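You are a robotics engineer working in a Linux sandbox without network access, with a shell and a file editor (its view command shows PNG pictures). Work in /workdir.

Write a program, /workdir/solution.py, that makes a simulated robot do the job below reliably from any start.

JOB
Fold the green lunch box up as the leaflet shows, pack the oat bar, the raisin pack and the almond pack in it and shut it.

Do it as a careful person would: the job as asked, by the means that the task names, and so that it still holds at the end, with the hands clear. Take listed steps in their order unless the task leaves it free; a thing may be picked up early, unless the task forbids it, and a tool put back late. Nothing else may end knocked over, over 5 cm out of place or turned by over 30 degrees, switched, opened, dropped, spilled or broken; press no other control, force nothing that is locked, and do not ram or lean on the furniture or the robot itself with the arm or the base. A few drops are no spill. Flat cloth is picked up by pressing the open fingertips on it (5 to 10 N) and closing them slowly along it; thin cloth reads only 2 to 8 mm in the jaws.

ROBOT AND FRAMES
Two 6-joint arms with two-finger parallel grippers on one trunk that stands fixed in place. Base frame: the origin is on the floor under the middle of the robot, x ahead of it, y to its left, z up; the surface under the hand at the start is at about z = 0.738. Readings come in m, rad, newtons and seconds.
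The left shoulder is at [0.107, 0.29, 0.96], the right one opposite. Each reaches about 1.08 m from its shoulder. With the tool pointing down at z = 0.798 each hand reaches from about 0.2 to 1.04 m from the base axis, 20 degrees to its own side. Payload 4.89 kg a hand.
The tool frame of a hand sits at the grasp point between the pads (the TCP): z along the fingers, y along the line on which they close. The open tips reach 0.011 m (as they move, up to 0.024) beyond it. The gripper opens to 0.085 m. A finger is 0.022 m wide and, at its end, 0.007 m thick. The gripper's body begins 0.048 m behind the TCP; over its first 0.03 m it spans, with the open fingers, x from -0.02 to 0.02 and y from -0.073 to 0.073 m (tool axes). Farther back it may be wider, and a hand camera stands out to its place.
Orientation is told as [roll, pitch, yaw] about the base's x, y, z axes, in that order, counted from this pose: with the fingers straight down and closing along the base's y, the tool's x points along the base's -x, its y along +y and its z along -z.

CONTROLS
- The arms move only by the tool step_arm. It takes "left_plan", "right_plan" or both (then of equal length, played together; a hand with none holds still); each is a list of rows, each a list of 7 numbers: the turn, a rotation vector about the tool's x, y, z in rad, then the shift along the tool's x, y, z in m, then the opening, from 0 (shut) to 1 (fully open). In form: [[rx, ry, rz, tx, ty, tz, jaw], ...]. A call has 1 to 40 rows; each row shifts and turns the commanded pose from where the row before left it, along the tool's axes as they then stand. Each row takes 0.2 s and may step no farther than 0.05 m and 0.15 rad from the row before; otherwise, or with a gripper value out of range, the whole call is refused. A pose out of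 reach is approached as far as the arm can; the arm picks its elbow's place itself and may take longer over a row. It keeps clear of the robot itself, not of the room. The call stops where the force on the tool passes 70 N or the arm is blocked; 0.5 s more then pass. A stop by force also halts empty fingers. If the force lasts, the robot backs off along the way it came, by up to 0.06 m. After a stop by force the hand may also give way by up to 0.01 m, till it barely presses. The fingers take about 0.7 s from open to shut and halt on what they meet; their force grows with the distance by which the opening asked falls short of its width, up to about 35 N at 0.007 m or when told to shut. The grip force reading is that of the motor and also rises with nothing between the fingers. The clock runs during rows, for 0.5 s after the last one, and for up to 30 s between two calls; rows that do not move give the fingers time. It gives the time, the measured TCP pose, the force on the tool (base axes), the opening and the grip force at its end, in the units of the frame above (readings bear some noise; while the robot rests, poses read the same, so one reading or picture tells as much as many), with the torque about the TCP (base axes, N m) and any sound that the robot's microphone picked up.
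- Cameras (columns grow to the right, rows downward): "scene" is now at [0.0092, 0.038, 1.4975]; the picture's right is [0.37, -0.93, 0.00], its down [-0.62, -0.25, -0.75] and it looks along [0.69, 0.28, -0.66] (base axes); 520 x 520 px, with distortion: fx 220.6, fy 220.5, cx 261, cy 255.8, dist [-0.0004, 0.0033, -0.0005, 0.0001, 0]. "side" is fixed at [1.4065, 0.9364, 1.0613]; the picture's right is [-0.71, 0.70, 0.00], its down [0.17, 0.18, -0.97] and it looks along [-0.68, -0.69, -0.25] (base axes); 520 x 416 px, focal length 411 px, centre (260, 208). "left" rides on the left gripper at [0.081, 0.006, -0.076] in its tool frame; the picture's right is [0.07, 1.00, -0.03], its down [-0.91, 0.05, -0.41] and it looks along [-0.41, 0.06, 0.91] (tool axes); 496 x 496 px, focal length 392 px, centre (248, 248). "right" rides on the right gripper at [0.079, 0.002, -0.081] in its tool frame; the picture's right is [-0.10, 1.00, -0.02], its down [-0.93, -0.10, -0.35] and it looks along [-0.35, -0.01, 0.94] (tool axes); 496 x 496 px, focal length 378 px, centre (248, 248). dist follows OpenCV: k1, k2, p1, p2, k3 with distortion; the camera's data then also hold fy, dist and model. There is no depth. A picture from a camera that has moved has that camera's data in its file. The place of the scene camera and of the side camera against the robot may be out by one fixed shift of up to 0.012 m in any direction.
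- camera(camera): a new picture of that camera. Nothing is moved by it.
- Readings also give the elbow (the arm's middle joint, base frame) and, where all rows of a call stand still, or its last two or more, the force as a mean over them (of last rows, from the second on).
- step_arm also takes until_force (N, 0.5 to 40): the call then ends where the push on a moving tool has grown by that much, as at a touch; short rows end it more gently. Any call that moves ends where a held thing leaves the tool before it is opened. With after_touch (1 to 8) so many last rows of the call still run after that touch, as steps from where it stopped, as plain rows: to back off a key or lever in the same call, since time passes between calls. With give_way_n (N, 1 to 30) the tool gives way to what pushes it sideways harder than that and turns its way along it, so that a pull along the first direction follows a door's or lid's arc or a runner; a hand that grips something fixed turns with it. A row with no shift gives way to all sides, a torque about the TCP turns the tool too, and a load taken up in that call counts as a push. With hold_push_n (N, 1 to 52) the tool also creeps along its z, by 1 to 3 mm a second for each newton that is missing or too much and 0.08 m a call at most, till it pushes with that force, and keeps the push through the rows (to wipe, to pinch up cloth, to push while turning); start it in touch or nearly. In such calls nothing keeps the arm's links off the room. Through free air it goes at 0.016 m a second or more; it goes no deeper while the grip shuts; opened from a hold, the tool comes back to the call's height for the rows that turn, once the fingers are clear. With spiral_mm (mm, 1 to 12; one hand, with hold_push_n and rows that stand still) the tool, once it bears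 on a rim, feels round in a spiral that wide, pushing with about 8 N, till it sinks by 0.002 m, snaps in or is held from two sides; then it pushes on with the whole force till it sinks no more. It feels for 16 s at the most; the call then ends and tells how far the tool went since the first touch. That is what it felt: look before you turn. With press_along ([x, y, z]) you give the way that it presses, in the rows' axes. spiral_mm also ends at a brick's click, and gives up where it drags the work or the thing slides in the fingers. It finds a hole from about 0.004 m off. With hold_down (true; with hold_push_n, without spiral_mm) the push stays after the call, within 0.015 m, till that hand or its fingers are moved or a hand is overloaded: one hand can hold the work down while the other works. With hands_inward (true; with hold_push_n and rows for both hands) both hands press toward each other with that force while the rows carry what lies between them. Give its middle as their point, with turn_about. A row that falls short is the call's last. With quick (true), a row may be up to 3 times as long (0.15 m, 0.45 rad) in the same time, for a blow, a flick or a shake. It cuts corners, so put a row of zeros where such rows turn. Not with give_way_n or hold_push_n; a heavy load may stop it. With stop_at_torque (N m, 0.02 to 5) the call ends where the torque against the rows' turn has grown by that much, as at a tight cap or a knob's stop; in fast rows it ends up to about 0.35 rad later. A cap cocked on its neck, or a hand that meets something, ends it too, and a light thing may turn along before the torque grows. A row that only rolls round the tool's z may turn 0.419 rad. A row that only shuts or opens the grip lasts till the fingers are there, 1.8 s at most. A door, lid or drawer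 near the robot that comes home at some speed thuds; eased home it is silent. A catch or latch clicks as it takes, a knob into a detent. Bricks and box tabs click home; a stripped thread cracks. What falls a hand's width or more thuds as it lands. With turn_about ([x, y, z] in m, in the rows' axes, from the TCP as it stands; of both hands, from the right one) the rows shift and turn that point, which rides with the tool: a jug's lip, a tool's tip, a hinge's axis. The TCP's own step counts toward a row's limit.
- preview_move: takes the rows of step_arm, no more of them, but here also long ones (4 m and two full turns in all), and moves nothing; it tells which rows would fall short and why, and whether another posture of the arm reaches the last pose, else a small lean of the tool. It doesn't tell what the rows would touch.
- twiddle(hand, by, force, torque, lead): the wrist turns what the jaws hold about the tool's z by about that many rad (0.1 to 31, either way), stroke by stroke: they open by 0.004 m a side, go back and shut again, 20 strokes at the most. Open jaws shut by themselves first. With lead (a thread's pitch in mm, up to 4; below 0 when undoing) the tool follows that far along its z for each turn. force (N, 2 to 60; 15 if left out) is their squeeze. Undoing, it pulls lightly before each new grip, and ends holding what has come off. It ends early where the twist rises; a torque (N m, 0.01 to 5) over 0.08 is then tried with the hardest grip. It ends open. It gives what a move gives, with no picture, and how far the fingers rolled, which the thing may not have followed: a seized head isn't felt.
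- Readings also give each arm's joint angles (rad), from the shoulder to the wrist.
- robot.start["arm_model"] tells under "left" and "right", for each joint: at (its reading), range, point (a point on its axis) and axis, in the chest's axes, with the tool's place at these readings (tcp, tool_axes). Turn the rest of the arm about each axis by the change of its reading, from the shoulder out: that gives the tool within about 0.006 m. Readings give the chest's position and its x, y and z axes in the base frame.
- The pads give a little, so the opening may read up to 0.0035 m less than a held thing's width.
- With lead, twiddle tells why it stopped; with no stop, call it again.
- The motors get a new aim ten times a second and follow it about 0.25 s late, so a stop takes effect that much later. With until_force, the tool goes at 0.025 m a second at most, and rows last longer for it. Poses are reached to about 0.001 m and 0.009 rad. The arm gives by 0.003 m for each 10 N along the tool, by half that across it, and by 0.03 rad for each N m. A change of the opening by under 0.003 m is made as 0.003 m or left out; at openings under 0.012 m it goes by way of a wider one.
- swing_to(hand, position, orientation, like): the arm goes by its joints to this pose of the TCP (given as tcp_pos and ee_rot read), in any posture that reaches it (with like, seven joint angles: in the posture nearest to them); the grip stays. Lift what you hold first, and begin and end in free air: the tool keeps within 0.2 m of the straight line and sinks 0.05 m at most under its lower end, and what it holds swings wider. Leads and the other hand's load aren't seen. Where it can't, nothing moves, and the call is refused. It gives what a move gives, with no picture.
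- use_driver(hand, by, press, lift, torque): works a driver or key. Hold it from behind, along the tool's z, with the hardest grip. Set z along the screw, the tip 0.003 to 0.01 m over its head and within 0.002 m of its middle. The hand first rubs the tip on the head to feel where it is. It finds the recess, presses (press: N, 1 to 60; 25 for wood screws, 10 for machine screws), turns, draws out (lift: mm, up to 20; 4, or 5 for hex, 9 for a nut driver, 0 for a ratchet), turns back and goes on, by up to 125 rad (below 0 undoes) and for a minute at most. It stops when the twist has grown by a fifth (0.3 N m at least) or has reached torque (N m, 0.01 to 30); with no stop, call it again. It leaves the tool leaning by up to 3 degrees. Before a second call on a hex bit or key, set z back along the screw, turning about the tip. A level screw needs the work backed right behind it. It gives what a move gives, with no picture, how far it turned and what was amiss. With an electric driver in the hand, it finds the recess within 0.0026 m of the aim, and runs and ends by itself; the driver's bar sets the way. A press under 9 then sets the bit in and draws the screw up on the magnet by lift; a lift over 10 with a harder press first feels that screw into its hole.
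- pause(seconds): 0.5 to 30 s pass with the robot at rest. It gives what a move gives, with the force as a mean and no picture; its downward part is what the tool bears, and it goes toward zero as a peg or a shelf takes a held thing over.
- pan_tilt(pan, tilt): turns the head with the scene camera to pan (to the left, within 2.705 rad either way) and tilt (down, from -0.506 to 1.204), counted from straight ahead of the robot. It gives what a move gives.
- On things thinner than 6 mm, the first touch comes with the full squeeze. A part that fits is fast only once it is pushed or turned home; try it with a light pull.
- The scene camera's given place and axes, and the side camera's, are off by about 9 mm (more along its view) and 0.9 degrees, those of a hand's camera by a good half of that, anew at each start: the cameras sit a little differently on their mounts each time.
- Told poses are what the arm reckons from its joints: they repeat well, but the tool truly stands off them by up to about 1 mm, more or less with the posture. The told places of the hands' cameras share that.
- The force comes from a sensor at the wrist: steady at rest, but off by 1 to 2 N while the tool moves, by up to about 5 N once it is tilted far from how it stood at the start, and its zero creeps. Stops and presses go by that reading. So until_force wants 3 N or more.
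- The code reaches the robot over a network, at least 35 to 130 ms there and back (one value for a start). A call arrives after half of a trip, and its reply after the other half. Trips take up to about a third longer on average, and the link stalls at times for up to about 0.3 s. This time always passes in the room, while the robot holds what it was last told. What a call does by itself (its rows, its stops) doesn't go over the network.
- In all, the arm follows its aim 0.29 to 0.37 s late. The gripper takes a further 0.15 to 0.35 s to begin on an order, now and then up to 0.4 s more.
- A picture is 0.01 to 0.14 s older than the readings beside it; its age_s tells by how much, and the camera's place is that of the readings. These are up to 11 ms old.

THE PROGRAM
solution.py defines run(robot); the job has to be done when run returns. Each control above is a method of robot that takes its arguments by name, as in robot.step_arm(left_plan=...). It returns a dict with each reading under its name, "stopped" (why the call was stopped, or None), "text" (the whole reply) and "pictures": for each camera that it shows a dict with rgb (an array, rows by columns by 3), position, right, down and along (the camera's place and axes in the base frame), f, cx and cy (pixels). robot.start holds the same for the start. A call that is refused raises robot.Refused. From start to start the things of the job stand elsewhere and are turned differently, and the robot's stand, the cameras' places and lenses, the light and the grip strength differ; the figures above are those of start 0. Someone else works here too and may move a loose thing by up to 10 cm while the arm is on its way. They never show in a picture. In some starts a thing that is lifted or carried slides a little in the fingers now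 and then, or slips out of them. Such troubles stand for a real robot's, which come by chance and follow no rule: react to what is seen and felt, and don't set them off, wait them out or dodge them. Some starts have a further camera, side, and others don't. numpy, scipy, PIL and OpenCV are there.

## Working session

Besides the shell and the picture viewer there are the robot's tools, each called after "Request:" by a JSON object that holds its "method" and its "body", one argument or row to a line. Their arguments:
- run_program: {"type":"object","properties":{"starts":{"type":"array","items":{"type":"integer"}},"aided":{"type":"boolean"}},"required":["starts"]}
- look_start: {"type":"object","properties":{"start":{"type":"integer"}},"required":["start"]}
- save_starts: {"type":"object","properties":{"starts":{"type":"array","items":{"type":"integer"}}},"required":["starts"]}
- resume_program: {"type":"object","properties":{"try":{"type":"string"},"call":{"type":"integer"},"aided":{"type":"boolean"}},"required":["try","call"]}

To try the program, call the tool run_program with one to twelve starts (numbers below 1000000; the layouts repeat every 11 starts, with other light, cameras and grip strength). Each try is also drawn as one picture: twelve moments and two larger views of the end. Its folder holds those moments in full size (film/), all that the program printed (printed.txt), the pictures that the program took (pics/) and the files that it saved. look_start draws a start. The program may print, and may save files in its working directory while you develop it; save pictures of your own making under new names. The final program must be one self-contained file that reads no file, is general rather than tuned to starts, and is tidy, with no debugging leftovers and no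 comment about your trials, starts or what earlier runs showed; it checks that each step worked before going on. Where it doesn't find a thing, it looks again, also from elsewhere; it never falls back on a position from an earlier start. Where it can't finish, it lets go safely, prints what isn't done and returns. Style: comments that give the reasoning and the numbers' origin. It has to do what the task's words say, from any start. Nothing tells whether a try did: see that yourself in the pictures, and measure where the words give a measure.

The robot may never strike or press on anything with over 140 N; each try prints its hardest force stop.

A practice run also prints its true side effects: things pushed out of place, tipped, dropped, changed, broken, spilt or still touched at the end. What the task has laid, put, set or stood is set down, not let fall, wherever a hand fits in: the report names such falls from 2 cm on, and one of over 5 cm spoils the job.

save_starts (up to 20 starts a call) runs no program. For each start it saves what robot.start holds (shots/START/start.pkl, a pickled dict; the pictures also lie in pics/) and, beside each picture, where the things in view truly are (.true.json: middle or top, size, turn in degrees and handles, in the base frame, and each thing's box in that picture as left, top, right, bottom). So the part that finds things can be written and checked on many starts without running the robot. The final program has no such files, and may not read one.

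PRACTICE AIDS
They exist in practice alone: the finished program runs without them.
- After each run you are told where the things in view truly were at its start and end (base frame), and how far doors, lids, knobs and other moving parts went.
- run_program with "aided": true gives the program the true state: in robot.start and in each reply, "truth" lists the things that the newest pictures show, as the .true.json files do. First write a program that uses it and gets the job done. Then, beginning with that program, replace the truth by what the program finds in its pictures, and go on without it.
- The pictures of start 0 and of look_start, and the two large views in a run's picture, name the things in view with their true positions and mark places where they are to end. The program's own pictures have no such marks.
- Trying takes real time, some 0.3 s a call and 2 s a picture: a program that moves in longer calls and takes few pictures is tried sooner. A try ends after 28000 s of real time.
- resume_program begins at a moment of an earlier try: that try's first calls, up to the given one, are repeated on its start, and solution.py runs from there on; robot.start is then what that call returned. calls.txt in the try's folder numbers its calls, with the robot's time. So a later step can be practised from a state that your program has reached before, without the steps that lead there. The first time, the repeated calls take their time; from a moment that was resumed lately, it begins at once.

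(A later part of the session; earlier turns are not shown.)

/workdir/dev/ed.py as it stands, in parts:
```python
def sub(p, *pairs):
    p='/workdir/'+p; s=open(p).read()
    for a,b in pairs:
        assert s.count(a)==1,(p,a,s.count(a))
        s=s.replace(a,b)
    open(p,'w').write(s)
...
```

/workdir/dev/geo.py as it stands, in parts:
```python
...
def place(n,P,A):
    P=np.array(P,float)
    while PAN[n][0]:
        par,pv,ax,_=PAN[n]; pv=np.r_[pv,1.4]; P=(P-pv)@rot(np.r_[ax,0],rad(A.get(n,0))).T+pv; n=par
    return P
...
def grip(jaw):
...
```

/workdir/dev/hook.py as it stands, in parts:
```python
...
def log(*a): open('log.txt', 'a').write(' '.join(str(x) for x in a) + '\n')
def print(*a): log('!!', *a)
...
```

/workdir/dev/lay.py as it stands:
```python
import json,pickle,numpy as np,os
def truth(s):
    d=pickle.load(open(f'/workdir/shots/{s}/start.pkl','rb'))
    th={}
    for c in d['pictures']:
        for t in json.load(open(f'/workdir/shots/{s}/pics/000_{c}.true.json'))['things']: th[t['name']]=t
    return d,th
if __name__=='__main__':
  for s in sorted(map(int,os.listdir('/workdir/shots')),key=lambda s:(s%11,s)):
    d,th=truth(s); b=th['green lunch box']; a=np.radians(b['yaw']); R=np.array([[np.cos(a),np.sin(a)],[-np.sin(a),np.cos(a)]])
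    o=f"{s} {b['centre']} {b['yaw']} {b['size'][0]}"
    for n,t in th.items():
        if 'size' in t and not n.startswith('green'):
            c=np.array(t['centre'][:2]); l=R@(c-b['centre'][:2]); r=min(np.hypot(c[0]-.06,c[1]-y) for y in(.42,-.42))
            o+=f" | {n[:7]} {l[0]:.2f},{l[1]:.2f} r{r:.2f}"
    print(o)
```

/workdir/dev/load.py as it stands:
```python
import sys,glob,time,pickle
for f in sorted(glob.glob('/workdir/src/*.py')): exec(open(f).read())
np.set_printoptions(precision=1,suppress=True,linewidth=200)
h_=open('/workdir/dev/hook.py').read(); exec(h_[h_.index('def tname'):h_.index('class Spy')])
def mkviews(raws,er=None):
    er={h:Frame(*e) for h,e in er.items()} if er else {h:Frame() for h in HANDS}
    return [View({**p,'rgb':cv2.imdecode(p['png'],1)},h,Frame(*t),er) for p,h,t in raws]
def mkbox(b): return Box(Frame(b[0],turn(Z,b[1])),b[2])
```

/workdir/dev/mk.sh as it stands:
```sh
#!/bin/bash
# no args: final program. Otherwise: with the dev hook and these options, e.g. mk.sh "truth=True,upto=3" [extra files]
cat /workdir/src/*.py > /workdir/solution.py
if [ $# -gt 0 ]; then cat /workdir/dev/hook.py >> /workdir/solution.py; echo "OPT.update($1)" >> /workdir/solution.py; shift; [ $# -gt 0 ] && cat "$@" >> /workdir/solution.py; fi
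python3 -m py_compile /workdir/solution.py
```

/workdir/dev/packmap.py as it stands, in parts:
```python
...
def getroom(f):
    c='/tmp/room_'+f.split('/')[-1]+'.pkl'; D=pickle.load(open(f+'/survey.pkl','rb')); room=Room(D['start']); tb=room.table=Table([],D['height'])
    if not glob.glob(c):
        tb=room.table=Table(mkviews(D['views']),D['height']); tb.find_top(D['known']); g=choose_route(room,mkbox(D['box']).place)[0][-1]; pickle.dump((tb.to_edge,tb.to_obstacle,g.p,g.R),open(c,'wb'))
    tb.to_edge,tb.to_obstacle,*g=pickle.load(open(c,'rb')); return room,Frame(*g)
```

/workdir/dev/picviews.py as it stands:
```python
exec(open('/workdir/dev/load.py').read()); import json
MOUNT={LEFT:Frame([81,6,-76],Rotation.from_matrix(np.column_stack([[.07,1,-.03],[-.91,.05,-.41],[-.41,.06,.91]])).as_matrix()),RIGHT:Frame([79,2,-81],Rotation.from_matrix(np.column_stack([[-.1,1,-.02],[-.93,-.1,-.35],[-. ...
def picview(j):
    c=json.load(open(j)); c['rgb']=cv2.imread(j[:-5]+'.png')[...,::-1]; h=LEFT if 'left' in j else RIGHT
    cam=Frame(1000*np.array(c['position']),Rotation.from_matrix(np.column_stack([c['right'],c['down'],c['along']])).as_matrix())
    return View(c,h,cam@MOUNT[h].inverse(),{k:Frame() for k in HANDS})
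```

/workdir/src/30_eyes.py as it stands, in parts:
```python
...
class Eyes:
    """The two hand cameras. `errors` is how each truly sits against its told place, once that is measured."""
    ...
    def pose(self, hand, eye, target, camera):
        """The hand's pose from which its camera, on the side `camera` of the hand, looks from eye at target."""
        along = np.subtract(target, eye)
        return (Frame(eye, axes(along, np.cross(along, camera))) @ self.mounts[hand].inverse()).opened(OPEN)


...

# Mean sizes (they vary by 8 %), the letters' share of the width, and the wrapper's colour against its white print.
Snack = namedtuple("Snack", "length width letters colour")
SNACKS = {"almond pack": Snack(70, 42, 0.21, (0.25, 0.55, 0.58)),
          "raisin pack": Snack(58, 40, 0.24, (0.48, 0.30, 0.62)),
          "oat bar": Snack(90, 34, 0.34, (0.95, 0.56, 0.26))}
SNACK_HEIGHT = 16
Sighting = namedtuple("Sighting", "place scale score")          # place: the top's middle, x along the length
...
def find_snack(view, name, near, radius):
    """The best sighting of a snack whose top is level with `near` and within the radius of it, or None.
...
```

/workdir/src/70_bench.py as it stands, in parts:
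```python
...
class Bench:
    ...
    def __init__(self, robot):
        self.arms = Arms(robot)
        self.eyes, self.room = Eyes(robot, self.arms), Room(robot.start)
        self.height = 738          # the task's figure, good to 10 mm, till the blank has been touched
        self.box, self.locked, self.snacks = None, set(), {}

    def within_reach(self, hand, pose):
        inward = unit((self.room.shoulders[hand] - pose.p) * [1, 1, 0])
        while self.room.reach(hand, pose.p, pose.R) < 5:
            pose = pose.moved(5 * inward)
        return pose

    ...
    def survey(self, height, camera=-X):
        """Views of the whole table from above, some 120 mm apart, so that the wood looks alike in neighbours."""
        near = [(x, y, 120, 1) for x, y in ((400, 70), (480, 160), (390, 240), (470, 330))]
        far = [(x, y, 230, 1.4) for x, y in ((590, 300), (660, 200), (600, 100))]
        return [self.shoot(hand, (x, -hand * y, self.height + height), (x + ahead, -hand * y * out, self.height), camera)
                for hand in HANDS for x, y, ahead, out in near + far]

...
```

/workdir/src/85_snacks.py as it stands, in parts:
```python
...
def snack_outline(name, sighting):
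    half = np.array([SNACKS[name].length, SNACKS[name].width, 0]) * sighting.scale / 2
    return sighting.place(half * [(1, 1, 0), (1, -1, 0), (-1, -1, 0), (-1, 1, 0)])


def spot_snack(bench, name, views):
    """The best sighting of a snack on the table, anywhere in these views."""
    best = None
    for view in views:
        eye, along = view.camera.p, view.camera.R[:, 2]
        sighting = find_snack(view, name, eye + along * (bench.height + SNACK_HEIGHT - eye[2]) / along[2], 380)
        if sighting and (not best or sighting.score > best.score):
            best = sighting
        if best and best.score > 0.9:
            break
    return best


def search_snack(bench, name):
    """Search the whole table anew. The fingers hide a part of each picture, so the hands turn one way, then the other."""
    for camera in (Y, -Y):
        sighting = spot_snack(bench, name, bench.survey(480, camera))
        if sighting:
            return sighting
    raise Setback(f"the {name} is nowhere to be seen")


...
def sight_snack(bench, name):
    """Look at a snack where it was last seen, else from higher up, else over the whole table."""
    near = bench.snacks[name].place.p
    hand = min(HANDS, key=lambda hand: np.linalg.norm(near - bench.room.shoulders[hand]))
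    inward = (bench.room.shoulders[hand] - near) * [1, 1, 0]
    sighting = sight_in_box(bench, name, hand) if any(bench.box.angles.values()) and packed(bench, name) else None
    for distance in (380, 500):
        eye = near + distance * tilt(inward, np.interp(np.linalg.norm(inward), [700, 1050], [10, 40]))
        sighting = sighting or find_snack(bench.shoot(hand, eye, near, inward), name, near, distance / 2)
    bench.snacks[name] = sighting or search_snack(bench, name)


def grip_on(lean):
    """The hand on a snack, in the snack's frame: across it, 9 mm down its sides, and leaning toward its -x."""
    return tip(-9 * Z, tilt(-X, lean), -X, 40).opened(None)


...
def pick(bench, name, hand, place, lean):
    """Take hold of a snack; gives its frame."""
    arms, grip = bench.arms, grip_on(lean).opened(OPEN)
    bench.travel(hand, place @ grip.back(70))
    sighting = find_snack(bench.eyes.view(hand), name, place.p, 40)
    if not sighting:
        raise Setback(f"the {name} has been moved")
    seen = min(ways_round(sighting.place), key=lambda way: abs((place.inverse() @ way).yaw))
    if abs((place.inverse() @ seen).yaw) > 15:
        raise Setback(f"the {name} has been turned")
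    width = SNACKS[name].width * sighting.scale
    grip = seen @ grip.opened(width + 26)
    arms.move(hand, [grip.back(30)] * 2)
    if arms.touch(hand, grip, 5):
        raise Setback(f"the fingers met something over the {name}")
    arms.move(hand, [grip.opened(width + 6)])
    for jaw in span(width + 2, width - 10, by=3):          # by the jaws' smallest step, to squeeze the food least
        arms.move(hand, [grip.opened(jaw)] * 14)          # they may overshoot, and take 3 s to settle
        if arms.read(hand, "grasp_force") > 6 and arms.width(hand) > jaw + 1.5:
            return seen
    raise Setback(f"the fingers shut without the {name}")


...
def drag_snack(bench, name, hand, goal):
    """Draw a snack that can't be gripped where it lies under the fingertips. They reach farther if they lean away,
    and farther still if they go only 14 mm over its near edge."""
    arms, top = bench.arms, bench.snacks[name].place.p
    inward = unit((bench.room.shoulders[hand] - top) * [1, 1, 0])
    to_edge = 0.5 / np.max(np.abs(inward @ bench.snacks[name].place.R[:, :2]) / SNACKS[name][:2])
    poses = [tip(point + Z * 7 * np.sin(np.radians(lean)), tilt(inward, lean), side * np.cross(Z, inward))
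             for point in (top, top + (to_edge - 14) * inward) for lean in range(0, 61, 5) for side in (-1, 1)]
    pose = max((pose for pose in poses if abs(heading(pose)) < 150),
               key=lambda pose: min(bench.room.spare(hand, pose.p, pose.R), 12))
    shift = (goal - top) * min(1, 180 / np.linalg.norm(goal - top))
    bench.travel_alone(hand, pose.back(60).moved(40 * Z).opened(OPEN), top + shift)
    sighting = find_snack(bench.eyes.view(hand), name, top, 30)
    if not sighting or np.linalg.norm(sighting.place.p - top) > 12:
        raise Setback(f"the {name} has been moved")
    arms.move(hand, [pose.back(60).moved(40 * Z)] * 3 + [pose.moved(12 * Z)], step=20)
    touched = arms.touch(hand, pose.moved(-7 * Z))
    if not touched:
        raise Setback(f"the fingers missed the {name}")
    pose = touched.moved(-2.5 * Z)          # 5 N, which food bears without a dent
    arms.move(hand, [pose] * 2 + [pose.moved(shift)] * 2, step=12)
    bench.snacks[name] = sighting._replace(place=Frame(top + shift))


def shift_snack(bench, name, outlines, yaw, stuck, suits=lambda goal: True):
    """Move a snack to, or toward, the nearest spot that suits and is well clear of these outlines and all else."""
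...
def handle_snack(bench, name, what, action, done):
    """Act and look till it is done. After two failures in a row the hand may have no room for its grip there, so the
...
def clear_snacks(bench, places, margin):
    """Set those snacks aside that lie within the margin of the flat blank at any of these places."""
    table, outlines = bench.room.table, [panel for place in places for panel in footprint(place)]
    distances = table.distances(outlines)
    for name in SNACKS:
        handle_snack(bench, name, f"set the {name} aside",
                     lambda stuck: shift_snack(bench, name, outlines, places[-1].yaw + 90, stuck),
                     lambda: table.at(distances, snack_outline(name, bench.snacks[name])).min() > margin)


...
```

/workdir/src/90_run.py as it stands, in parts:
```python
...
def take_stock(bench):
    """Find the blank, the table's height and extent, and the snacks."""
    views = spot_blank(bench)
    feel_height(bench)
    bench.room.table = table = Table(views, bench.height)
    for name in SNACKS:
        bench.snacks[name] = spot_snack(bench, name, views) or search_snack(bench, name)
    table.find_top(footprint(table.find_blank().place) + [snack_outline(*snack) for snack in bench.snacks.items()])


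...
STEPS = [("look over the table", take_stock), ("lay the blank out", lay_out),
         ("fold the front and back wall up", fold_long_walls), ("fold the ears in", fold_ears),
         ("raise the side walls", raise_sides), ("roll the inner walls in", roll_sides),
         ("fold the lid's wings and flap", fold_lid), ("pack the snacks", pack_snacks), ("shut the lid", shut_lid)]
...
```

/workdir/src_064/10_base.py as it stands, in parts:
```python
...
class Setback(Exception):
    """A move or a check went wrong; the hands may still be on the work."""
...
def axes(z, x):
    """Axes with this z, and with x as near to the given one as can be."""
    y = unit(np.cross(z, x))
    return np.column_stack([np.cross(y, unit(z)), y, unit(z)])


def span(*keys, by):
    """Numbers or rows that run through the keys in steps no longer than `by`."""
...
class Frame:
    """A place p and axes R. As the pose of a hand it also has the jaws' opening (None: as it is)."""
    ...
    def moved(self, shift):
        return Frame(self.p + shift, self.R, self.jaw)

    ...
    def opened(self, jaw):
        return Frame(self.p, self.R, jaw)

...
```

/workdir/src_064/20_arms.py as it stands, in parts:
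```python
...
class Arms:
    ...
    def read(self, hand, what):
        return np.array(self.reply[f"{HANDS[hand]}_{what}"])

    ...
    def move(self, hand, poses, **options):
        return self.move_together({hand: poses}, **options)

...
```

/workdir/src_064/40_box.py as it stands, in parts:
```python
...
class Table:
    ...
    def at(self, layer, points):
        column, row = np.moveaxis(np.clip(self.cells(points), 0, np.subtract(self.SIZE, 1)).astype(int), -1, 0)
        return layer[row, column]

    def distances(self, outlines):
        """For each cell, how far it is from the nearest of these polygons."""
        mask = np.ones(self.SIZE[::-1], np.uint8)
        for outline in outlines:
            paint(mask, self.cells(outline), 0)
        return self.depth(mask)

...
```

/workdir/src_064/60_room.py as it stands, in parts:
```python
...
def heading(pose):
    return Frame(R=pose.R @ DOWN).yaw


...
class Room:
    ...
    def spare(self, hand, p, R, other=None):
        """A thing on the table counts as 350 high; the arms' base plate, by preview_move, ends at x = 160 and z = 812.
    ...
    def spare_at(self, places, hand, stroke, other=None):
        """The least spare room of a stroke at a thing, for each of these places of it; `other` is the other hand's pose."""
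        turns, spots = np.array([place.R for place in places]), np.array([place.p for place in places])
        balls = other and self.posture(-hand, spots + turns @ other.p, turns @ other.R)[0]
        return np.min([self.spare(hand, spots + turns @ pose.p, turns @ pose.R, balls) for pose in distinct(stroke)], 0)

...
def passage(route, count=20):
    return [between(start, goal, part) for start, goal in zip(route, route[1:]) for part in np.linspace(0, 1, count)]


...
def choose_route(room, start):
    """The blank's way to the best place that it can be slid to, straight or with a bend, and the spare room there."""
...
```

```bash
cd /workdir; python3 - <<'E'
exec(open('/workdir/dev/ed.py').read())
sub('src/85_snacks.py',
('''    """The best sighting of a snack on the table, anywhere in these views."""
''','''    """The sightings of a snack at that place on the table where these views show it best."""
'''),
('''            break
    return best

''','''            break
    return list(filter(None, (find_snack(view, name, best.place.p, 30) for view in views if best)))

'''),
('''        sighting = spot_snack(bench, name, bench.survey(480, camera))
        if sighting:
            return sighting
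    raise Setback(f"the {name} is nowhere to be seen")
''','''        sightings = spot_snack(bench, name, bench.survey(480, camera))
        if sightings:
            return sightings
    raise Setback(f"the {name} is nowhere to be seen")


def note_snack(bench, name, sightings):
    """Keep the best of these sightings. One picture tells the size only to 4 %, too little for a gentle grip, so the
    size is the median of all the clear ones so far."""
    bench.sightings[name] += sightings
    _, scales, scores = map(np.array, zip(*bench.sightings[name]))
    best = max(sightings, key=lambda sighting: sighting.score)
    bench.snacks[name] = best._replace(scale=np.median(scales[scores > scores.max() - 0.04]))
'''),
('''    bench.snacks[name] = sighting or search_snack(bench, name)
''','''    note_snack(bench, name, [sighting] if sighting else search_snack(bench, name))
'''),
('''    width = SNACKS[name].width * sighting.scale
''','''    width = SNACKS[name].width * bench.snacks[name].scale
'''),
('''    for jaw in span(width + 2, width - 10, by=3):          # by the jaws' smallest step, to squeeze the food least
        arms.move(hand, [grip.opened(jaw)] * 14)          # they may overshoot, and take 3 s to settle
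''','''    # 4.3 mm under the width gives 7 to 20 N. A lighter grip is no gentler: asked for some 2 mm under it, the jaws
    # jerk shut with up to 30 N, which cracks a bar. So they don't feel their way in, and go on only if they hold nothing.
    for jaw in width - np.array([4.3, 7.4, 10.5]):
        arms.move(hand, [grip.opened(jaw)] * 10)
'''),
('''    bench.snacks[name] = sighting._replace(place=Frame(top + shift))
''','''    bench.snacks[name] = bench.snacks[name]._replace(place=Frame(top + shift))
'''))
sub('src/90_run.py',('''        bench.snacks[name] = spot_snack(bench, name, views) or search_snack(bench, name)
''','''        note_snack(bench, name, spot_snack(bench, name, views) or search_snack(bench, name))
'''))
sub('src/70_bench.py',('''        self.box, self.locked, self.snacks = None, set(), {}
''','''        self.box, self.locked = None, set()
        self.snacks, self.sightings = {}, {name: [] for name in SNACKS}
'''))
E
cat src/60_room.py; awk 'length>125' src/*.py | wc -l; cat dev/packmap.py | head -20
```

```text
# ---------------------------------------------------------------- reach and room

DOWN = np.diag([-1.0, 1, -1])          # fingers down, camera toward the robot
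LEVEL = 370                            # the hands cross the table this high, above all that stands on it


def heading(pose):
    return Frame(R=pose.R @ DOWN).yaw


def crossing(hand, points):
    """How far these points lie over on the other arm's side."""
    return np.maximum(hand * np.asarray(points)[..., 1], 0)


def aside(hand, crossed, height):
    """Where the other hand rests while this one works alone: 350 mm to the side of it and of the middle line."""
    return np.multiply.outer(350 + crossed, hand * Y) + [420, 0, height + LEVEL]


def distinct(stroke):
    """A stroke's poses, but only one of those that lie within some 25 mm and 10 degrees of each other."""
    poses = {(*np.round(pose.p / 25), *np.round(6 * pose.R[:, 2])): pose for pose in stroke if isinstance(pose, Frame)}
    return list(poses.values())


class Room:
    """Tells by how many mm a pose is within an arm's reach, and clear of the robot and of what stands around.
    Poses may come as arrays of places p and axes R."""
    # From arm_model: TCP to wrist, wrist link, offset of wrist and upper arm from the forearm's plane, the two long links.
    HAND, LINK, OFFSET, UPPER, FORE = 242, 100, 134, 425, 392
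    # An arm is taken as balls: fingertips, knuckles, camera and flange; three for the wrist, three on the forearm,
    # three across the elbow and five on the upper arm.
    ON_HAND = np.array([(0, 0, 10), (0, 0, -45), (80, 0, -80), (0, 0, -150)])
    RADII = np.array([25, 60, 35, 45, 55, 55, 55, 42, 42, 42, 60, 60, 85, 60, 55, 55, 55, 90])

    def __init__(self, start):
        self.shoulders = {hand: 1000 * np.add(start["chest position"], start["arm_model"][name]["point"][0])
                          for hand, name in HANDS.items()}
        self.table = None
        self.to_box = np.full(Table.SIZE[::-1], np.inf)          # the box counts too while snacks are fetched

    def posture(self, hand, p, R):
        """The balls' centres with the elbow up, and the reach to spare: the last 10 mm are left unused, as a straight
        arm follows badly, and within 165 of the shoulder or its column the wrist would meet its own arm."""
        shoulder, wrist = self.shoulders[hand], p - self.HAND * R[..., 2]
        x, y, _ = np.moveaxis(wrist - shoulder, -1, 0)
        out = np.sqrt(np.maximum(x * x + y * y - self.OFFSET ** 2, 1))
        pan = np.arctan2(y, x) - hand * np.arctan2(self.OFFSET, out)
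        across = np.stack([-np.sin(pan), np.cos(pan), 0 * pan], -1)
        link, inboard = np.cross(R[..., 2], across), hand * self.OFFSET * across
        second = wrist - self.LINK * link / np.linalg.norm(link, axis=-1, keepdims=True)
        end = second - inboard
        length = np.linalg.norm(end - shoulder, axis=-1, keepdims=True)
        onward = (length ** 2 + self.UPPER ** 2 - self.FORE ** 2) / (2 * length)
        up = np.sqrt(np.maximum(self.UPPER ** 2 - onward ** 2, 0))
        elbow = shoulder + (onward * (end - shoulder) + up * np.cross(end - shoulder, across)) / length
        balls = [p + R @ centre for centre in self.ON_HAND] + [wrist, second]
        balls += [end + part * (elbow - end) for part in (0, 0.25, 0.5, 0.75, 1)] + [elbow + 0.6 * inboard]
        balls += [elbow + 1.15 * inboard] + [elbow + inboard + part * (shoulder - elbow) for part in (0.2, 0.4, 0.6, 0.8, 1)]
        near = np.linalg.norm((end - shoulder).clip([-np.inf, -np.inf, 0]), axis=-1) - 165
        return np.stack(balls, -2), np.minimum(self.UPPER + self.FORE - 10 - length[..., 0], near)

    def reach(self, hand, p, R):
        return self.posture(hand, p, R)[1]

    def spare(self, hand, p, R, other=None):
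        """A thing on the table counts as 350 high; the arms' base plate, by preview_move, ends at x = 160 and z = 812.
        `other` has the other arm's balls, unless it rests. Hand against hand is left out: the strokes see to that."""
        balls, spare = self.posture(hand, p, R)
        if other is None:
            other, _ = self.posture(-hand, aside(hand, crossing(hand, p), self.table.plane.p[2]), DOWN)
        beside = np.minimum(self.table.at(self.table.to_obstacle, balls), self.table.at(self.to_box, balls))
        to_things = np.hypot(beside, (balls[..., 2] - self.table.plane.p[2] - 350).clip(0))
        to_plate = np.hypot((balls[..., 0] - 160).clip(0), (balls[..., 2] - 812).clip(0))
        spare = np.minimum(spare, np.min(np.minimum(to_things, to_plate) - self.RADII, -1))
        for own, foreign in ((balls, other), (other, balls)):
            gaps = np.linalg.norm(own[..., :8, None, :] - foreign[..., None, 5:, :], axis=-1)
            spare = np.minimum(spare, np.min(gaps - self.RADII[:8, None] - self.RADII[5:], (-2, -1)))
        return spare

    def spare_at(self, places, hand, stroke, other=None):
        """The least spare room of a stroke at a thing, for each of these places of it; `other` is the other hand's pose."""
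        turns, spots = np.array([place.R for place in places]), np.array([place.p for place in places])
        balls = other and self.posture(-hand, spots + turns @ other.p, turns @ other.R)[0]
        return np.min([self.spare(hand, spots + turns @ pose.p, turns @ pose.R, balls) for pose in distinct(stroke)], 0)

    def spare_for(self, places, hand, work):
        """The same for a whole piece of work: the other hand comes down to its hold, then this one to its stroke."""
        stroke, hold = work(hand)
        ways = [[pose.above(height) for pose in ends for height in (0, 170, OVER_BOX)]
                for ends in ((hold, hold.back(50)), (stroke[0], stroke[-1]))]
        return np.minimum(self.spare_at(places, -hand, ways[0], lookout(hand)),
                          self.spare_at(places, hand, stroke + ways[1], hold))


# The pieces of work: a hand's stroke, and the pose in which the other hand holds the box meanwhile.

def flap_work(hand):
    return lift_stroke(flap_edge(hand)), lid_hold(-hand).pose


def back_work(hand):
    return back_stroke(hand), side_hold(-hand).pose


def push_work(hand):
    return push_stroke(hand, 58, 0), side_hold(-hand).pose


def front_work(hand):
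    return lift_stroke(front_edge(hand)) + front_stroke(hand, 20), floor_hold(-hand).pose


def ear_work(hand):
    return ear_stroke(hand, FRONT) + ear_stroke(hand, BACK), front_pinch(-hand)[-1]


def side_work(hand):
    return lift_stroke(side_edge(hand)) + side_stroke(hand), middle_hold(-hand).pose


def roll_work(hand):
    return iron_stroke(hand) + roll_stroke(hand), front_pinch(-hand)[-1]


def wing_work(hand):
    return wing_stroke(hand, 0), side_pinch(-hand)[-1]


def lid_work(hand):
    return flap_stroke(hand, 0, 25) + open_stroke({("wall", BACK): 90, "flap": 60}, {"lid": -50}), side_pinch(-hand)[-1]


def tuck_work(hand):
    return tuck_stroke(hand, -20), rim_hold(-hand).pose


def between(start, goal, part):
    """A place on the blank's way: it slides straight and turns evenly."""
    return Frame(start.p + part * (goal.p - start.p), turn(Z, part * (start.inverse() @ goal).yaw) @ start.R)


def footprint(place):
    return [place(corners(name)) for name in PANELS]


def passage(route, count=20):
    return [between(start, goal, part) for start, goal in zip(route, route[1:]) for part in np.linspace(0, 1, count)]


def rank_places(room):
    """Places to fold at, the best first, with their spare room. Both arms must get at their side of the box, so it is
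    to lie about squarely before the robot with the lid away, and to give way only as far as the room asks."""
    table, outline = room.table, np.vstack(footprint(Frame()))
    pressed = [(x, y, 0) for x in (-215, 215) for y in (-12, 12)] + [(x, y, 0) for x in (-35, 35) for y in (-118, 272)]
    places = [Frame([x, y, table.plane.p[2]], turn(Z, yaw))
              for x in range(420, 700, 12) for y in range(-348, 349, 12) for yaw in range(-135, -44, 5)]
    spares = np.array([min(table.at(table.to_edge, place(pressed)).min(), table.at(table.to_obstacle, place(outline)).min())
                       for place in places]) - 15
    places, spares = list(compress(places, spares > 0)), spares[spares > 0]
    for which, works in ((np.min, (ear_work, side_work, roll_work, wing_work)),          # these fall to both hands,
                         (np.max, (flap_work, back_work, push_work, front_work, lid_work, tuck_work))):          # these to either
        for work in works:
            if places:
                spares = np.minimum(spares, which([room.spare_for(places, hand, work) for hand in HANDS], 0))
                fit = spares > -20          # the map and the balls err by about that much on the safe side
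                places, spares = list(compress(places, fit)), spares[fit]
    cost = [0.04 * np.hypot(place.p[0] - 545, place.p[1]) + 0.3 * abs(place.yaw + 90) - min(spare, 35) - 2 * min(spare, 10)
            for place, spare in zip(places, spares)]
    return [(places[i], spares[i]) for i in np.argsort(cost)]


def choose_route(room, start):
    """The blank's way to the best place that it can be slid to, straight or with a bend, and the spare room there."""
    table, outline = room.table, np.vstack(footprint(Frame()))
    for leeway in (min(table.at(table.to_obstacle, start(outline)).min() - 5, 25), 5):
        for goal, spare in rank_places(room)[:100]:
            for bend in (0, 25, -25, 50, -50, 100, -100):
                via = between(start, goal, 0.5).moved(bend * unit(np.cross(Z, goal.p - start.p)))
                route = [start, via, goal] if bend else [start, goal]
                if (table.at(table.to_obstacle, [place(outline) for place in passage(route)]).min() >= leeway
                        and table.at(table.to_edge, via.p) > 80):
                    return route, spare
    raise Setback("the arms have no room round the blank anywhere")


4
# map of where a snack can be packed from directly
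exec(open('/workdir/dev/load.py').read())
def getroom(f):
    c='/tmp/room_'+f.split('/')[-1]+'.pkl'; D=pickle.load(open(f+'/survey.pkl','rb')); room=Room(D['start']); tb=room.table=Table([],D['height'])
    if not glob.glob(c):
        tb=room.table=Table(mkviews(D['views']),D['height']); tb.find_top(D['known']); g=choose_route(room,mkbox(D['box']).place)[0][-1]; pickle.dump((tb.to_edge,tb.to_obstacle,g.p,g.R),open(c,'wb'))
    tb.to_edge,tb.to_obstacle,*g=pickle.load(open(c,'rb')); return room,Frame(*g)
```

```bash
cd /workdir && cat > /tmp/t.py <<'E'
exec(open('/workdir/dev/packmap.py').read()); exec(open('/workdir/dev/picviews.py').read())
room,g=getroom('/workdir/runs/063_start120'); room.table.to_obstacle[:]=999; H=room.table.plane.p[2]
class B(Bench):
    def __init__(s): s.room=room; s.height=H; s.eyes=Eyes.__new__(Eyes); s.eyes.mounts=MOUNT
    def shoot(s,hand,eye,target,camera=-X):
        p=s.within_reach(hand,s.eyes.pose(hand,eye,target,camera)); return '%d/h%d/z%d'%(room.spare(hand,p.p,p.R),heading(p),p.p[2]-H)
for h,c in ((540,-X),(480,Y),(480,-Y)): print(*B().survey(h,c))
E
python3 /tmp/t.py; python3 dev/test_snack.py 2>&1 | tail -25 | cut -c1-200
```

```text
57/h-4/z449 57/h-4/z449 57/h-4/z449 57/h-4/z449 57/h-3/z460 22/h-3/z461 36/h-3/z461 57/h5/z448 57/h5/z448 57/h5/z448 57/h5/z448 57/h5/z462 34/h5/z462 47/h5/z462
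57/h-88/z377 57/h-88/z377 57/h-88/z377 57/h-88/z377 57/h-76/z375 57/h-78/z377 57/h-80/z379 57/h-79/z380 57/h-79/z380 57/h-79/z380 57/h-79/z380 57/h-81/z399 57/h-79/z395 57/h-77/z391
57/h79/z384 57/h79/z384 57/h79/z384 57/h79/z384 57/h81/z404 57/h79/z400 57/h77/z397 57/h90/z378 57/h90/z378 57/h90/z378 57/h90/z378 57/h79/z378 57/h82/z379 57/h84/z382
188.26351261138916 2
106 err sd [5.46691398 5.47325937 0.57794088 2.03625033] mean [-0.56603774  0.0754717   0.12264151  0.28301887] score [0.81   0.8625 0.93   0.95  ]
(43, 'left', 'oat bar', 'MISS', 566)
```

```bash
cd /workdir && cat > /tmp/x.py <<'E'

def forced(bench):
    for camera in (Y, -Y):
        views = bench.survey(480, camera)
        for name in SNACKS:
            s = spot_snack(bench, name, views); log(name, len(s), [round(np.linalg.norm(x.place.p - bench.snacks[name].place.p)) for x in s], round(bench.snacks[name].scale * SNACKS[name].width, 1))
STEPS.insert(2, ('forced', forced))
E
dev/mk.sh "truth=False,upto=3" /tmp/x.py
```

```text
(no output)
```

Request:
{"method": "run_program", "body": {
  "starts": [142,147,102]
}}

```text
start 142: the program ran to its end; ended at 392 s after 169 calls; force stops 0; side effects: none; picture: runs/077_start142/film.png
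truly, at the start (base frame, m): green lunch box middle [0.734, 0.398, 0.741], turned -106.0 degrees; oat bar middle [0.906, 0.584, 0.747], turned 79.0 degrees; green lunch box inside top [0.738, 0.397, 0.742], turned -106.0 degrees; raisin pack middle [1.115, 0.498, 0.747], turned 68.0 degrees; almond pack middle [0.585, 0.069, 0.747], turned -93.0 degrees; green lunch box front wall middle [0.656, 0.42, 0.74], turned to -0.0 degrees (shut 90.0, open 0.0); green lunch box right front ear middle [0.627, 0.313, 0.741], turned to 0.0 degrees (shut 90.0, open 0.0); green lunch box left front ear middle [0.688, 0.526, 0.74], turned to 0.0 degrees (shut 90.0, open 0.0); green lunch box right inner wall middle [0.685, 0.225, 0.741], turned to -0.0 degrees (shut 90.0, open 0.0)
truly, at the end (base frame, m): green lunch box middle [0.521, 0.006, 0.741], turned -79.0 degrees; oat bar middle [0.906, 0.584, 0.747], turned 79.0 degrees; green lunch box inside top [0.524, 0.007, 0.742], turned -79.0 degrees; raisin pack middle [1.115, 0.498, 0.747], turned 68.0 degrees; almond pack middle [0.723, -0.194, 0.747], turned -170.0 degrees; green lunch box left inner wall middle [0.485, 0.182, 0.741], turned to 0.0 degrees (shut 90.0, open 0.0); green lunch box left wall top middle [0.491, 0.153, 0.741], turned to 0.0 degrees (shut 90.0, open 0.0); green lunch box right inner wall middle [0.556, -0.17, 0.741], turned to -0.0 degrees (shut 90.0, open 0.0); green lunch box right front ear middle [0.464, -0.118, 0.741], turned to 0.0 degrees (shut 90.0, open 0.0); green lunch box left outer wall middle [0.497, 0.123, 0.741], turned to 0.0 degrees (shut 90.0, open 0.0); green lunch box right wall top middle [0.55, -0.14, 0.741], turned to -0.0 degrees (shut 90.0, open 0.0); green lunch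 box left front ear middle [0.42, 0.099, 0.741], turned to 0.1 degrees (shut 90.0, open 0.0)
truly, parts that move: green lunch box front wall turns from 90 (shut) to 0 (open) degrees: -0 at the start, -0 to 0.1 on the way, 0.1 at the end; green lunch box right front ear turns from 90 (shut) to 0 (open) degrees: 0 at the start, 0 to 0 on the way, 0 at the end; green lunch box left front ear turns from 90 (shut) to 0 (open) degrees: 0 at the start, 0 to 0.1 on the way, 0.1 at the end; green lunch box right inner wall turns from 90 (shut) to 0 (open) degrees: -0 at the start, -0 to -0 on the way, -0 at the end; green lunch box back wall turns from 90 (shut) to 0 (open) degrees: -0 at the start, -0 to -0 on the way, 0 at the end; green lunch box left outer wall turns from 90 (shut) to 0 (open) degrees: 0 at the start, 0 to 0.1 on the way, 0 at the end; green lunch box right outer wall turns from 90 (shut) to 0 (open) degrees: 0 at the start, 0 to 0.3 on the way, 0.2 at the end; green lunch box left back ear turns from 90 (shut) to 0 (open) degrees: 0 at the start, 0 to 0.1 on the way, 0.1 at the end

start 147: the program ran to its end; ended at 601 s after 259 calls; force stops 0; side effects: none; picture: runs/077_start147/film.png
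truly, at the start (base frame, m): green lunch box middle [0.739, 0.381, 0.739], turned -141.0 degrees; oat bar middle [0.623, 0.13, 0.745], turned -39.0 degrees; green lunch box inside top [0.741, 0.378, 0.74], turned -141.0 degrees; raisin pack middle [1.096, 0.502, 0.746], turned 5.0 degrees; almond pack middle [0.843, 0.581, 0.745], turned 169.0 degrees; green lunch box right inner wall middle [0.6, 0.267, 0.739], turned to -0.0 degrees (shut 90.0, open 0.0); green lunch box right front ear middle [0.602, 0.373, 0.739], turned to 0.0 degrees (shut 90.0, open 0.0); green lunch box right wall top middle [0.623, 0.287, 0.739], turned to -0.0 degrees (shut 90.0, open 0.0); green lunch box right back ear middle [0.704, 0.249, 0.739], turned to -0.0 degrees (shut 90.0, open 0.0); green lunch box right outer wall middle [0.647, 0.306, 0.739], turned to 0.0 degrees (shut 90.0, open 0.0); green lunch box right lid wing middle [0.765, 0.192, 0.739], turned to 0.0 degrees (shut 90.0, open 0.0); green lunch box front wall middle [0.687, 0.444, 0.739], turned to -0.0 degrees (shut 90.0, open 0.0)
truly, at the end (base frame, m): green lunch box middle [0.529, -0.037, 0.739], turned -76.0 degrees; oat bar middle [0.714, -0.228, 0.745], turned 14.0 degrees; green lunch box inside top [0.533, -0.036, 0.74], turned -76.0 degrees; raisin pack middle [1.096, 0.502, 0.746], turned 5.0 degrees; almond pack middle [0.926, 0.598, 0.745], turned -165.0 degrees; green lunch box right front ear middle [0.478, -0.164, 0.739], turned to 0.0 degrees (shut 90.0, open 0.0); green lunch box right inner wall middle [0.573, -0.211, 0.739], turned to -0.0 degrees (shut 90.0, open 0.0); green lunch box right wall top middle [0.565, -0.181, 0.739], turned to 0.0 degrees (shut 90.0, open 0.0); green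 lunch box left inner wall middle [0.485, 0.138, 0.739], turned to -0.0 degrees (shut 90.0, open 0.0); green lunch box right outer wall middle [0.558, -0.152, 0.739], turned to 0.1 degrees (shut 90.0, open 0.0); green lunch box left wall top middle [0.493, 0.108, 0.739], turned to 0.0 degrees (shut 90.0, open 0.0)
truly, parts that move: green lunch box right inner wall turns from 90 (shut) to 0 (open) degrees: -0 at the start, -0 to -0 on the way, -0 at the end; green lunch box right front ear turns from 90 (shut) to 0 (open) degrees: 0 at the start, 0 to 0 on the way, 0 at the end; green lunch box right wall top turns from 90 (shut) to 0 (open) degrees: -0 at the start, -0 to -0 on the way, 0 at the end; green lunch box right back ear turns from 90 (shut) to 0 (open) degrees: -0 at the start, -0 to 0.1 on the way, 0.1 at the end; green lunch box right outer wall turns from 90 (shut) to 0 (open) degrees: 0 at the start, 0 to 0.3 on the way, 0.1 at the end; green lunch box right lid wing turns from 90 (shut) to 0 (open) degrees: 0 at the start, 0 to 0.1 on the way, 0.1 at the end; green lunch box front wall turns from 90 (shut) to 0 (open) degrees: -0 at the start, -0 to 0.1 on the way, 0.1 at the end; green lunch box back wall turns from 90 (shut) to 0 (open) degrees: -0 at the start, -0 to -0 on the way, -0 at the end

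start 102: the program ran to its end; ended at 438 s after 196 calls; force stops 0; side effects: none; picture: runs/077_start102/film.png
truly, at the start (base frame, m): green lunch box middle [0.76, -0.322, 0.737], turned -3.0 degrees; oat bar middle [0.578, -0.046, 0.744], turned 111.0 degrees; green lunch box inside top [0.761, -0.318, 0.739], turned -3.0 degrees; raisin pack middle [0.494, -0.141, 0.744], turned -176.0 degrees; almond pack middle [1.115, -0.377, 0.744], turned 0.0 degrees; green lunch box left front ear middle [0.646, -0.397, 0.737], turned to 0.0 degrees (shut 90.0, open 0.0); green lunch box left inner wall middle [0.581, -0.313, 0.737], turned to -0.0 degrees (shut 90.0, open 0.0); green lunch box left wall top middle [0.611, -0.315, 0.737], turned to -0.0 degrees (shut 90.0, open 0.0); green lunch box left outer wall middle [0.642, -0.316, 0.737], turned to 0.0 degrees (shut 90.0, open 0.0); green lunch box front wall middle [0.757, -0.403, 0.737], turned to -0.0 degrees (shut 90.0, open 0.0); leaflet middle [0.868, 0.122, 0.868], turned 13.0 degrees; green lunch box left lid wing middle [0.669, -0.155, 0.737], turned to 0.0 degrees (shut 90.0, open 0.0); green lunch box tuck flap middle [0.772, -0.084, 0.737], turned to 0.0 degrees (shut 90.0, open 0.0); green lunch box left back ear middle [0.653, -0.236, 0.737], turned to 0.0 degrees (shut 90.0, open 0.0); green lunch box lid middle [0.768, -0.16, 0.737], turned to 0.0 degrees (shut 90.0, open 0.0); green lunch box right front ear middle [0.868, -0.407, 0.737], turned to 0.0 degrees (shut 90.0, open 0.0)
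truly, at the end (base frame, m): green lunch box middle [0.542, -0.218, 0.737], turned -65.0 degrees; oat bar middle [0.533, 0.085, 0.744], turned 25.0 degrees; green lunch box inside top [0.545, -0.216, 0.739], turned -65.0 degrees; raisin pack middle [0.33, 0.0, 0.744], turned -155.0 degrees; almond pack middle [1.115, -0.377, 0.744], turned 0.0 degrees; green lunch box right front ear middle [0.516, -0.352, 0.737], turned to 0.0 degrees (shut 90.0, open 0.0); green lunch box front wall middle [0.468, -0.252, 0.737], turned to 0.1 degrees (shut 90.0, open 0.0); green lunch box right outer wall middle [0.592, -0.325, 0.737], turned to 0.1 degrees (shut 90.0, open 0.0); green lunch box right wall top middle [0.605, -0.353, 0.737], turned to 0.0 degrees (shut 90.0, open 0.0); green lunch box left front ear middle [0.422, -0.151, 0.737], turned to 0.0 degrees (shut 90.0, open 0.0); green lunch box right inner wall middle [0.618, -0.38, 0.737], turned to -0.0 degrees (shut 90.0, open 0.0); green lunch box left outer wall middle [0.492, -0.11, 0.737], turned to 0.1 degrees (shut 90.0, open 0.0); green lunch box right back ear middle [0.661, -0.284, 0.737], turned to 0.1 degrees (shut 90.0, open 0.0); green lunch box back wall middle [0.616, -0.183, 0.737], turned to 0.0 degrees (shut 90.0, open 0.0)
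truly, parts that move: green lunch box left front ear turns from 90 (shut) to 0 (open) degrees: 0 at the start, 0 to 0 on the way, 0 at the end; green lunch box left inner wall turns from 90 (shut) to 0 (open) degrees: -0 at the start, -0 to -0 on the way, -0 at the end; green lunch box left wall top turns from 90 (shut) to 0 (open) degrees: -0 at the start, -0 to -0 on the way, -0 at the end; green lunch box left outer wall turns from 90 (shut) to 0 (open) degrees: 0 at the start, 0 to 0.1 on the way, 0.1 at the end; green lunch box front wall turns from 90 (shut) to 0 (open) degrees: -0 at the start, -0 to 0.1 on the way, 0.1 at the end; green lunch box left lid wing turns from 90 (shut) to 0 (open) degrees: 0 at the start, 0 to 0 on the way, 0 at the end; green lunch box tuck flap turns from 90 (shut) to 0 (open) degrees: 0 at the start, 0 to 0 on the way, -0 at the end; green lunch box left back ear turns from 90 (shut) to 0 (open) degrees: 0 at the start, 0 to 0 on the way, 0 at the end
```

```bash
cd /workdir; for r in $(ls -d runs/* | tail -3); do echo == $r; cut -c1-140 $r/log.txt; done
```

```text
== runs/077_start102
place 3 16 [ 540.  -216.   735.4] -65 ear:49,58 side:58,58 roll:16,42 wing:22,36 flap:-55,29 back:-55,56 push:-55,18 front:4,58 lid:39,19 tu
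45 pick right jaw 39.3 w 42.3 F 11 
50 rai box -448,298,16 yaw -152 s1.09 q0.95 
57 pick left jaw 29.0 w 31.5 F 7 
63 oat box -241,384,16 yaw 28 s0.99 q0.96 
110 fit8 q0.98 mv 4,-1,0 
121 alm box 386,453,16 yaw 66 s0.95 q0.92 
124 rai box -286,-101,16 yaw -90 s1.09 q0.96 
126 oat box -278,120,16 yaw 90 s0.98 q0.95 
134 fit4 q0.98 mv -0,-0,-0 
almond pack 2 [2, 2] 39.9
raisin pack 3 [1, 2, 10] 43.7
oat bar 6 [1, 1, 1, 1, 1, 1] 33.4
almond pack 3 [3, 1, 1] 39.9
raisin pack 3 [1, 0, 2] 43.7
oat bar 6 [1, 0, 0, 1, 2, 2] 33.4
end 196 calls 437.5 s; real 431 cpu 62
== runs/077_start142
place 2 36 [528.   0. 738.] -80 ear:57,45 side:57,57 roll:57,57 wing:57,57 flap:36,-13 back:38,-10 push:57,19 front:57,57 lid:57,57 tuck:57,
47 pick right jaw 40.1 w 44.2 F 14 
53 alm box 573,151,16 yaw -64 s1.06 q0.96 
92 fit8 q0.99 mv -2,-2,-0 
95 alm box 235,160,16 yaw -91 s1.06 q0.96 
98 rai box -366,678,16 yaw 146 s0.99 q0.97 
100 oat box -491,490,16 yaw 157 s1.03 q0.96 
108 fit4 q0.98 mv 0,0,0 
almond pack 7 [1, 1, 1, 2, 2, 2, 1] 44.4
raisin pack 3 [1, 1, 1] 39.6
oat bar 3 [1, 0, 1] 35.0
almond pack 8 [1, 1, 1, 2, 2, 3, 1, 1] 44.4
raisin pack 1 [1] 39.6
oat bar 1 [0] 35.0
end 169 calls 392.3 s; real 381 cpu 69
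== runs/077_start147
place 3 16 [528.  -36.  737.9] -75 ear:57,34 side:57,57 roll:57,57 wing:57,26 flap:18,-19 back:39,-1 push:57,-55 front:54,57 lid:57,55 tuck:
46 pick left jaw 35.7 w 38.9 F 17 
51 alm box -282,-47,16 yaw -24 s0.95 q0.96 
58 pick right jaw 32.5 w 34.7 F 11 
64 oat box 406,438,16 yaw 155 s1.08 q0.96 
129 fit8 q0.98 mv 2,-4,-0 
141 alm box -518,540,16 yaw -89 s0.95 q0.96 
143 rai box -383,684,16 yaw 81 s1.01 q0.96 
146 oat box 215,133,16 yaw 91 s1.08 q0.96 
152 pick right jaw 32.5 w 34.7 F 11 
157 oat box 230,128,16 yaw 90 s1.08 q0.95 
163 pick right jaw 32.5 w 34.7 F 12 
168 oat box 230,125,16 yaw 90 s1.08 q0.95 
174 pick right jaw 32.4 w 34.7 F 11 
179 oat box 230,129,16 yaw 90 s1.08 q0.95 
185 pick right jaw 32.4 w 34.7 F 11 
190 oat box 230,134,16 yaw 90 s1.08 q0.95 
198 fit4 q0.98 mv 0,0,0 
almond pack 3 [18, 1, 2] 39.8
raisin pack 3 [0, 4, 2] 40.3
oat bar 6 [2, 1, 1, 2, 2, 2] 36.7
almond pack 2 [1, 1] 39.8
raisin pack 2 [1, 27] 40.3
oat bar 8 [3, 1, 1, 0, 1, 2, 1, 2] 36.7
end 259 calls 601.0 s; real 549 cpu 68
```

```bash
cd /workdir; python3 - <<'E'
exec(open('/workdir/dev/ed.py').read())
sub('src/30_eyes.py',
('''# Mean sizes (they vary by 8 %), the letters' share of the width, and the wrapper's colour against its white print.
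Snack = namedtuple("Snack", "length width letters colour")
SNACKS = {"almond pack": Snack(70, 42, 0.21, (0.25, 0.55, 0.58)),
          "raisin pack": Snack(58, 40, 0.24, (0.48, 0.30, 0.62)),
          "oat bar": Snack(90, 34, 0.34, (0.95, 0.56, 0.26))}
''','''# Mean sizes (they vary by 8 %), the letters' share of the width, the wrapper's colour against its white print, and
# the mm by which its sides make it look wider than it is.
Snack = namedtuple("Snack", "length width letters colour halo")
SNACKS = {"almond pack": Snack(70, 42, 0.21, (0.25, 0.55, 0.58), 0),
          "raisin pack": Snack(58, 40, 0.24, (0.48, 0.30, 0.62), 0.3),
          "oat bar": Snack(90, 34, 0.34, (0.95, 0.56, 0.26), 0.8)}
'''.replace("its sides make it look wider than it is","find_snack takes it to be wider than it is")))
sub('src/85_snacks.py',
('''    width = SNACKS[name].width * bench.snacks[name].scale
    grip''','''    width = SNACKS[name].width * bench.snacks[name].scale - SNACKS[name].halo
    grip'''),
('''    # 4.3 mm under''','''    # 3.9 mm under'''),
('[4.3, 7.4, 10.5]','[3.9, 7, 10.1]'),
('''    distances = table.distances(outlines)
    for name in SNACKS:
        handle_snack(bench, name, f"set the {name} aside",
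                     lambda stuck: shift_snack(bench, name, outlines, places[-1].yaw + 90, stuck),
                     lambda: table.at(distances, snack_outline(name, bench.snacks[name])).min() > margin)
''','''    distances, yaw = table.distances(outlines), places[-1].yaw + 90
    for name in SNACKS:
        def gap(place):
            return table.at(distances, snack_outline(name, bench.snacks[name]._replace(place=place))).min()

        handle_snack(bench, name, f"set the {name} aside",
                     lambda stuck: shift_snack(bench, name, outlines, yaw, stuck, lambda goal: gap(goal) > margin + 10),
                     lambda: gap(bench.snacks[name].place) > margin)
'''))
E
cat > dev/test_clear.py <<'E'
exec(open('/workdir/dev/packmap.py').read())
from multiprocessing import Pool
cv2.setNumThreads(1)
class B: pass
def carry(b,name,hand,place,lean,way):
    g=way[-1]; t=b.room.table; b.snacks[name]=b.snacks[name]._replace(place=g); b.out.append('%s>(%d,%d) d%d e%d s%d'%(name[:3],*g.p[:2],np.linalg.norm(g.p-place.p),t.at(t.to_edge,g.p),b.room.spare_at(way,hand,[grip_on(0)]).min()))
def drag_snack(b,name,hand,goal):
    p=b.snacks[name].place; b.snacks[name]=b.snacks[name]._replace(place=p.moved((goal-p.p)*min(1,180/np.linalg.norm(goal-p.p)))); b.out.append(name[:3]+' drag')
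def sight_snack(b,n): pass
def one(f):
    room,g=getroom(f); D=pickle.load(open(f+'/survey.pkl','rb')); b=B(); b.room=room; b.height=D['height']; b.out=[]; b.snacks={}
    for n,o in zip(SNACKS,D['known'][-3:]):
        x=o[0]-o[3]; b.snacks[n]=Sighting(Frame(o.mean(0),axes(Z,x)),np.linalg.norm(x)/SNACKS[n].length,1)
    route,_=choose_route(room,mkbox(D['box']).place)
    try: clear_snacks(b,passage(route),18); b.out.append('|'); clear_snacks(b,route[-1:],35)
    except Setback as e: b.out.append(str(e))
    return f[-3:]+' '+' '.join(b.out)
if __name__=='__main__': print(*Pool(2).map(one,sys.argv[1:]),sep='\n')
E
time python3 dev/test_clear.py runs/063_* runs/077_* runs/055_* | cut -c1-220
```

```text
120 alm>(720,-180) d283 e187 s57 |
121 rai>(630,-270) d329 e120 s57 |
122 alm>(330,0) d170 e71 s57 |
123 alm>(330,-210) d184 e80 s54 oat>(405,-375) d190 e75 s57 |
124 rai>(360,60) d245 e102 s58 oat>(540,90) d143 e215 s38 |
125 alm>(915,600) d76 e142 s40 oat>(585,-210) d346 e78 s58 |
126 alm>(810,495) d505 e84 s58 |
127 oat>(765,-225) d265 e215 s58 |
128 rai>(660,-300) d195 e91 s58 |
129 oat>(585,-135) d225 e89 s44 |
130 rai>(345,-120) d244 e84 s58 |
135 rai>(330,30) d226 e82 s58 oat>(540,90) d131 e218 s42 |
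102 rai>(330,0) d212 e88 s58 oat>(540,90) d137 e200 s45 |
142 alm>(720,-195) d295 e189 s57 |
147 alm>(930,600) d84 e100 s24 oat>(720,-210) d358 e150 s57 |
101 alm>(345,30) d366 e75 s57 oat>(600,60) d288 e208 s57 |
102 rai>(330,0) d228 e86 s58 oat>(540,90) d149 e200 s34 |
103 alm>(930,600) d83 e67 s25 oat>(705,-225) d371 e150 s57 |
104 alm>(825,510) d519 e78 s58 |
105 oat>(870,-195) d276 e193 s57 |
106 rai>(675,-300) d184 e103 s57 |
107 oat>(585,-135) d227 e86 s45 |
108 rai>(345,-105) d235 e86 s57 |
109 alm>(330,30) d259 e71 s58 |
110 rai>(645,-270) d327 e144 s58 |
112 alm>(405,-390) d89 e80 s57 oat>(330,-210) d181 e80 s54 |
113 rai>(330,0) d216 e82 s57 oat>(540,90) d139 e214 s39 |
real	3m39.942s
user	6m49.225s
sys	0m11.900s
```

```bash
cd /workdir && for r in runs/064_*; do echo "== ${r##*t}: $(cut -c1-110 $r/printed.txt | uniq -c | tr -s ' ' | tr '\n' ';')"; done; dev/mk.sh; python3 -m pyflakes solution.py 2>&1 | head; rm -rf src_078; cp -r src src_078; wc -l solution.py
```

```text
== 140:  1 set the oat bar aside: the oat bar has been moved; 1 set the oat bar aside: the fingers shut without the oat bar; 1 pack the raisin pack: it slipped out of the fingers;
== 141: 
== 142:  1 Giving up, as the raisin pack is nowhere to be seen. Not done: look over the table, lay the blank out, fold th;
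== 143:  1 pack the almond pack: it slipped out of the fingers;
== 144:  1 set the almond pack aside: it slipped out of the fingers; 3 pack the almond pack: it slipped out of the fingers;
== 145:  1 pack the almond pack: it slipped out of the fingers; 1 pack the oat bar: it slipped out of the fingers;
== 146: 
== 147:  1 set the almond pack aside: the fingers shut without the almond pack;
== 148:  1 pack the raisin pack: the fingers missed the raisin pack;
== 149: 
== 150: 
== 156:  1 pack the raisin pack: the fingers missed the raisin pack;
python3.13: No module named pyflakes
1768 solution.py
```

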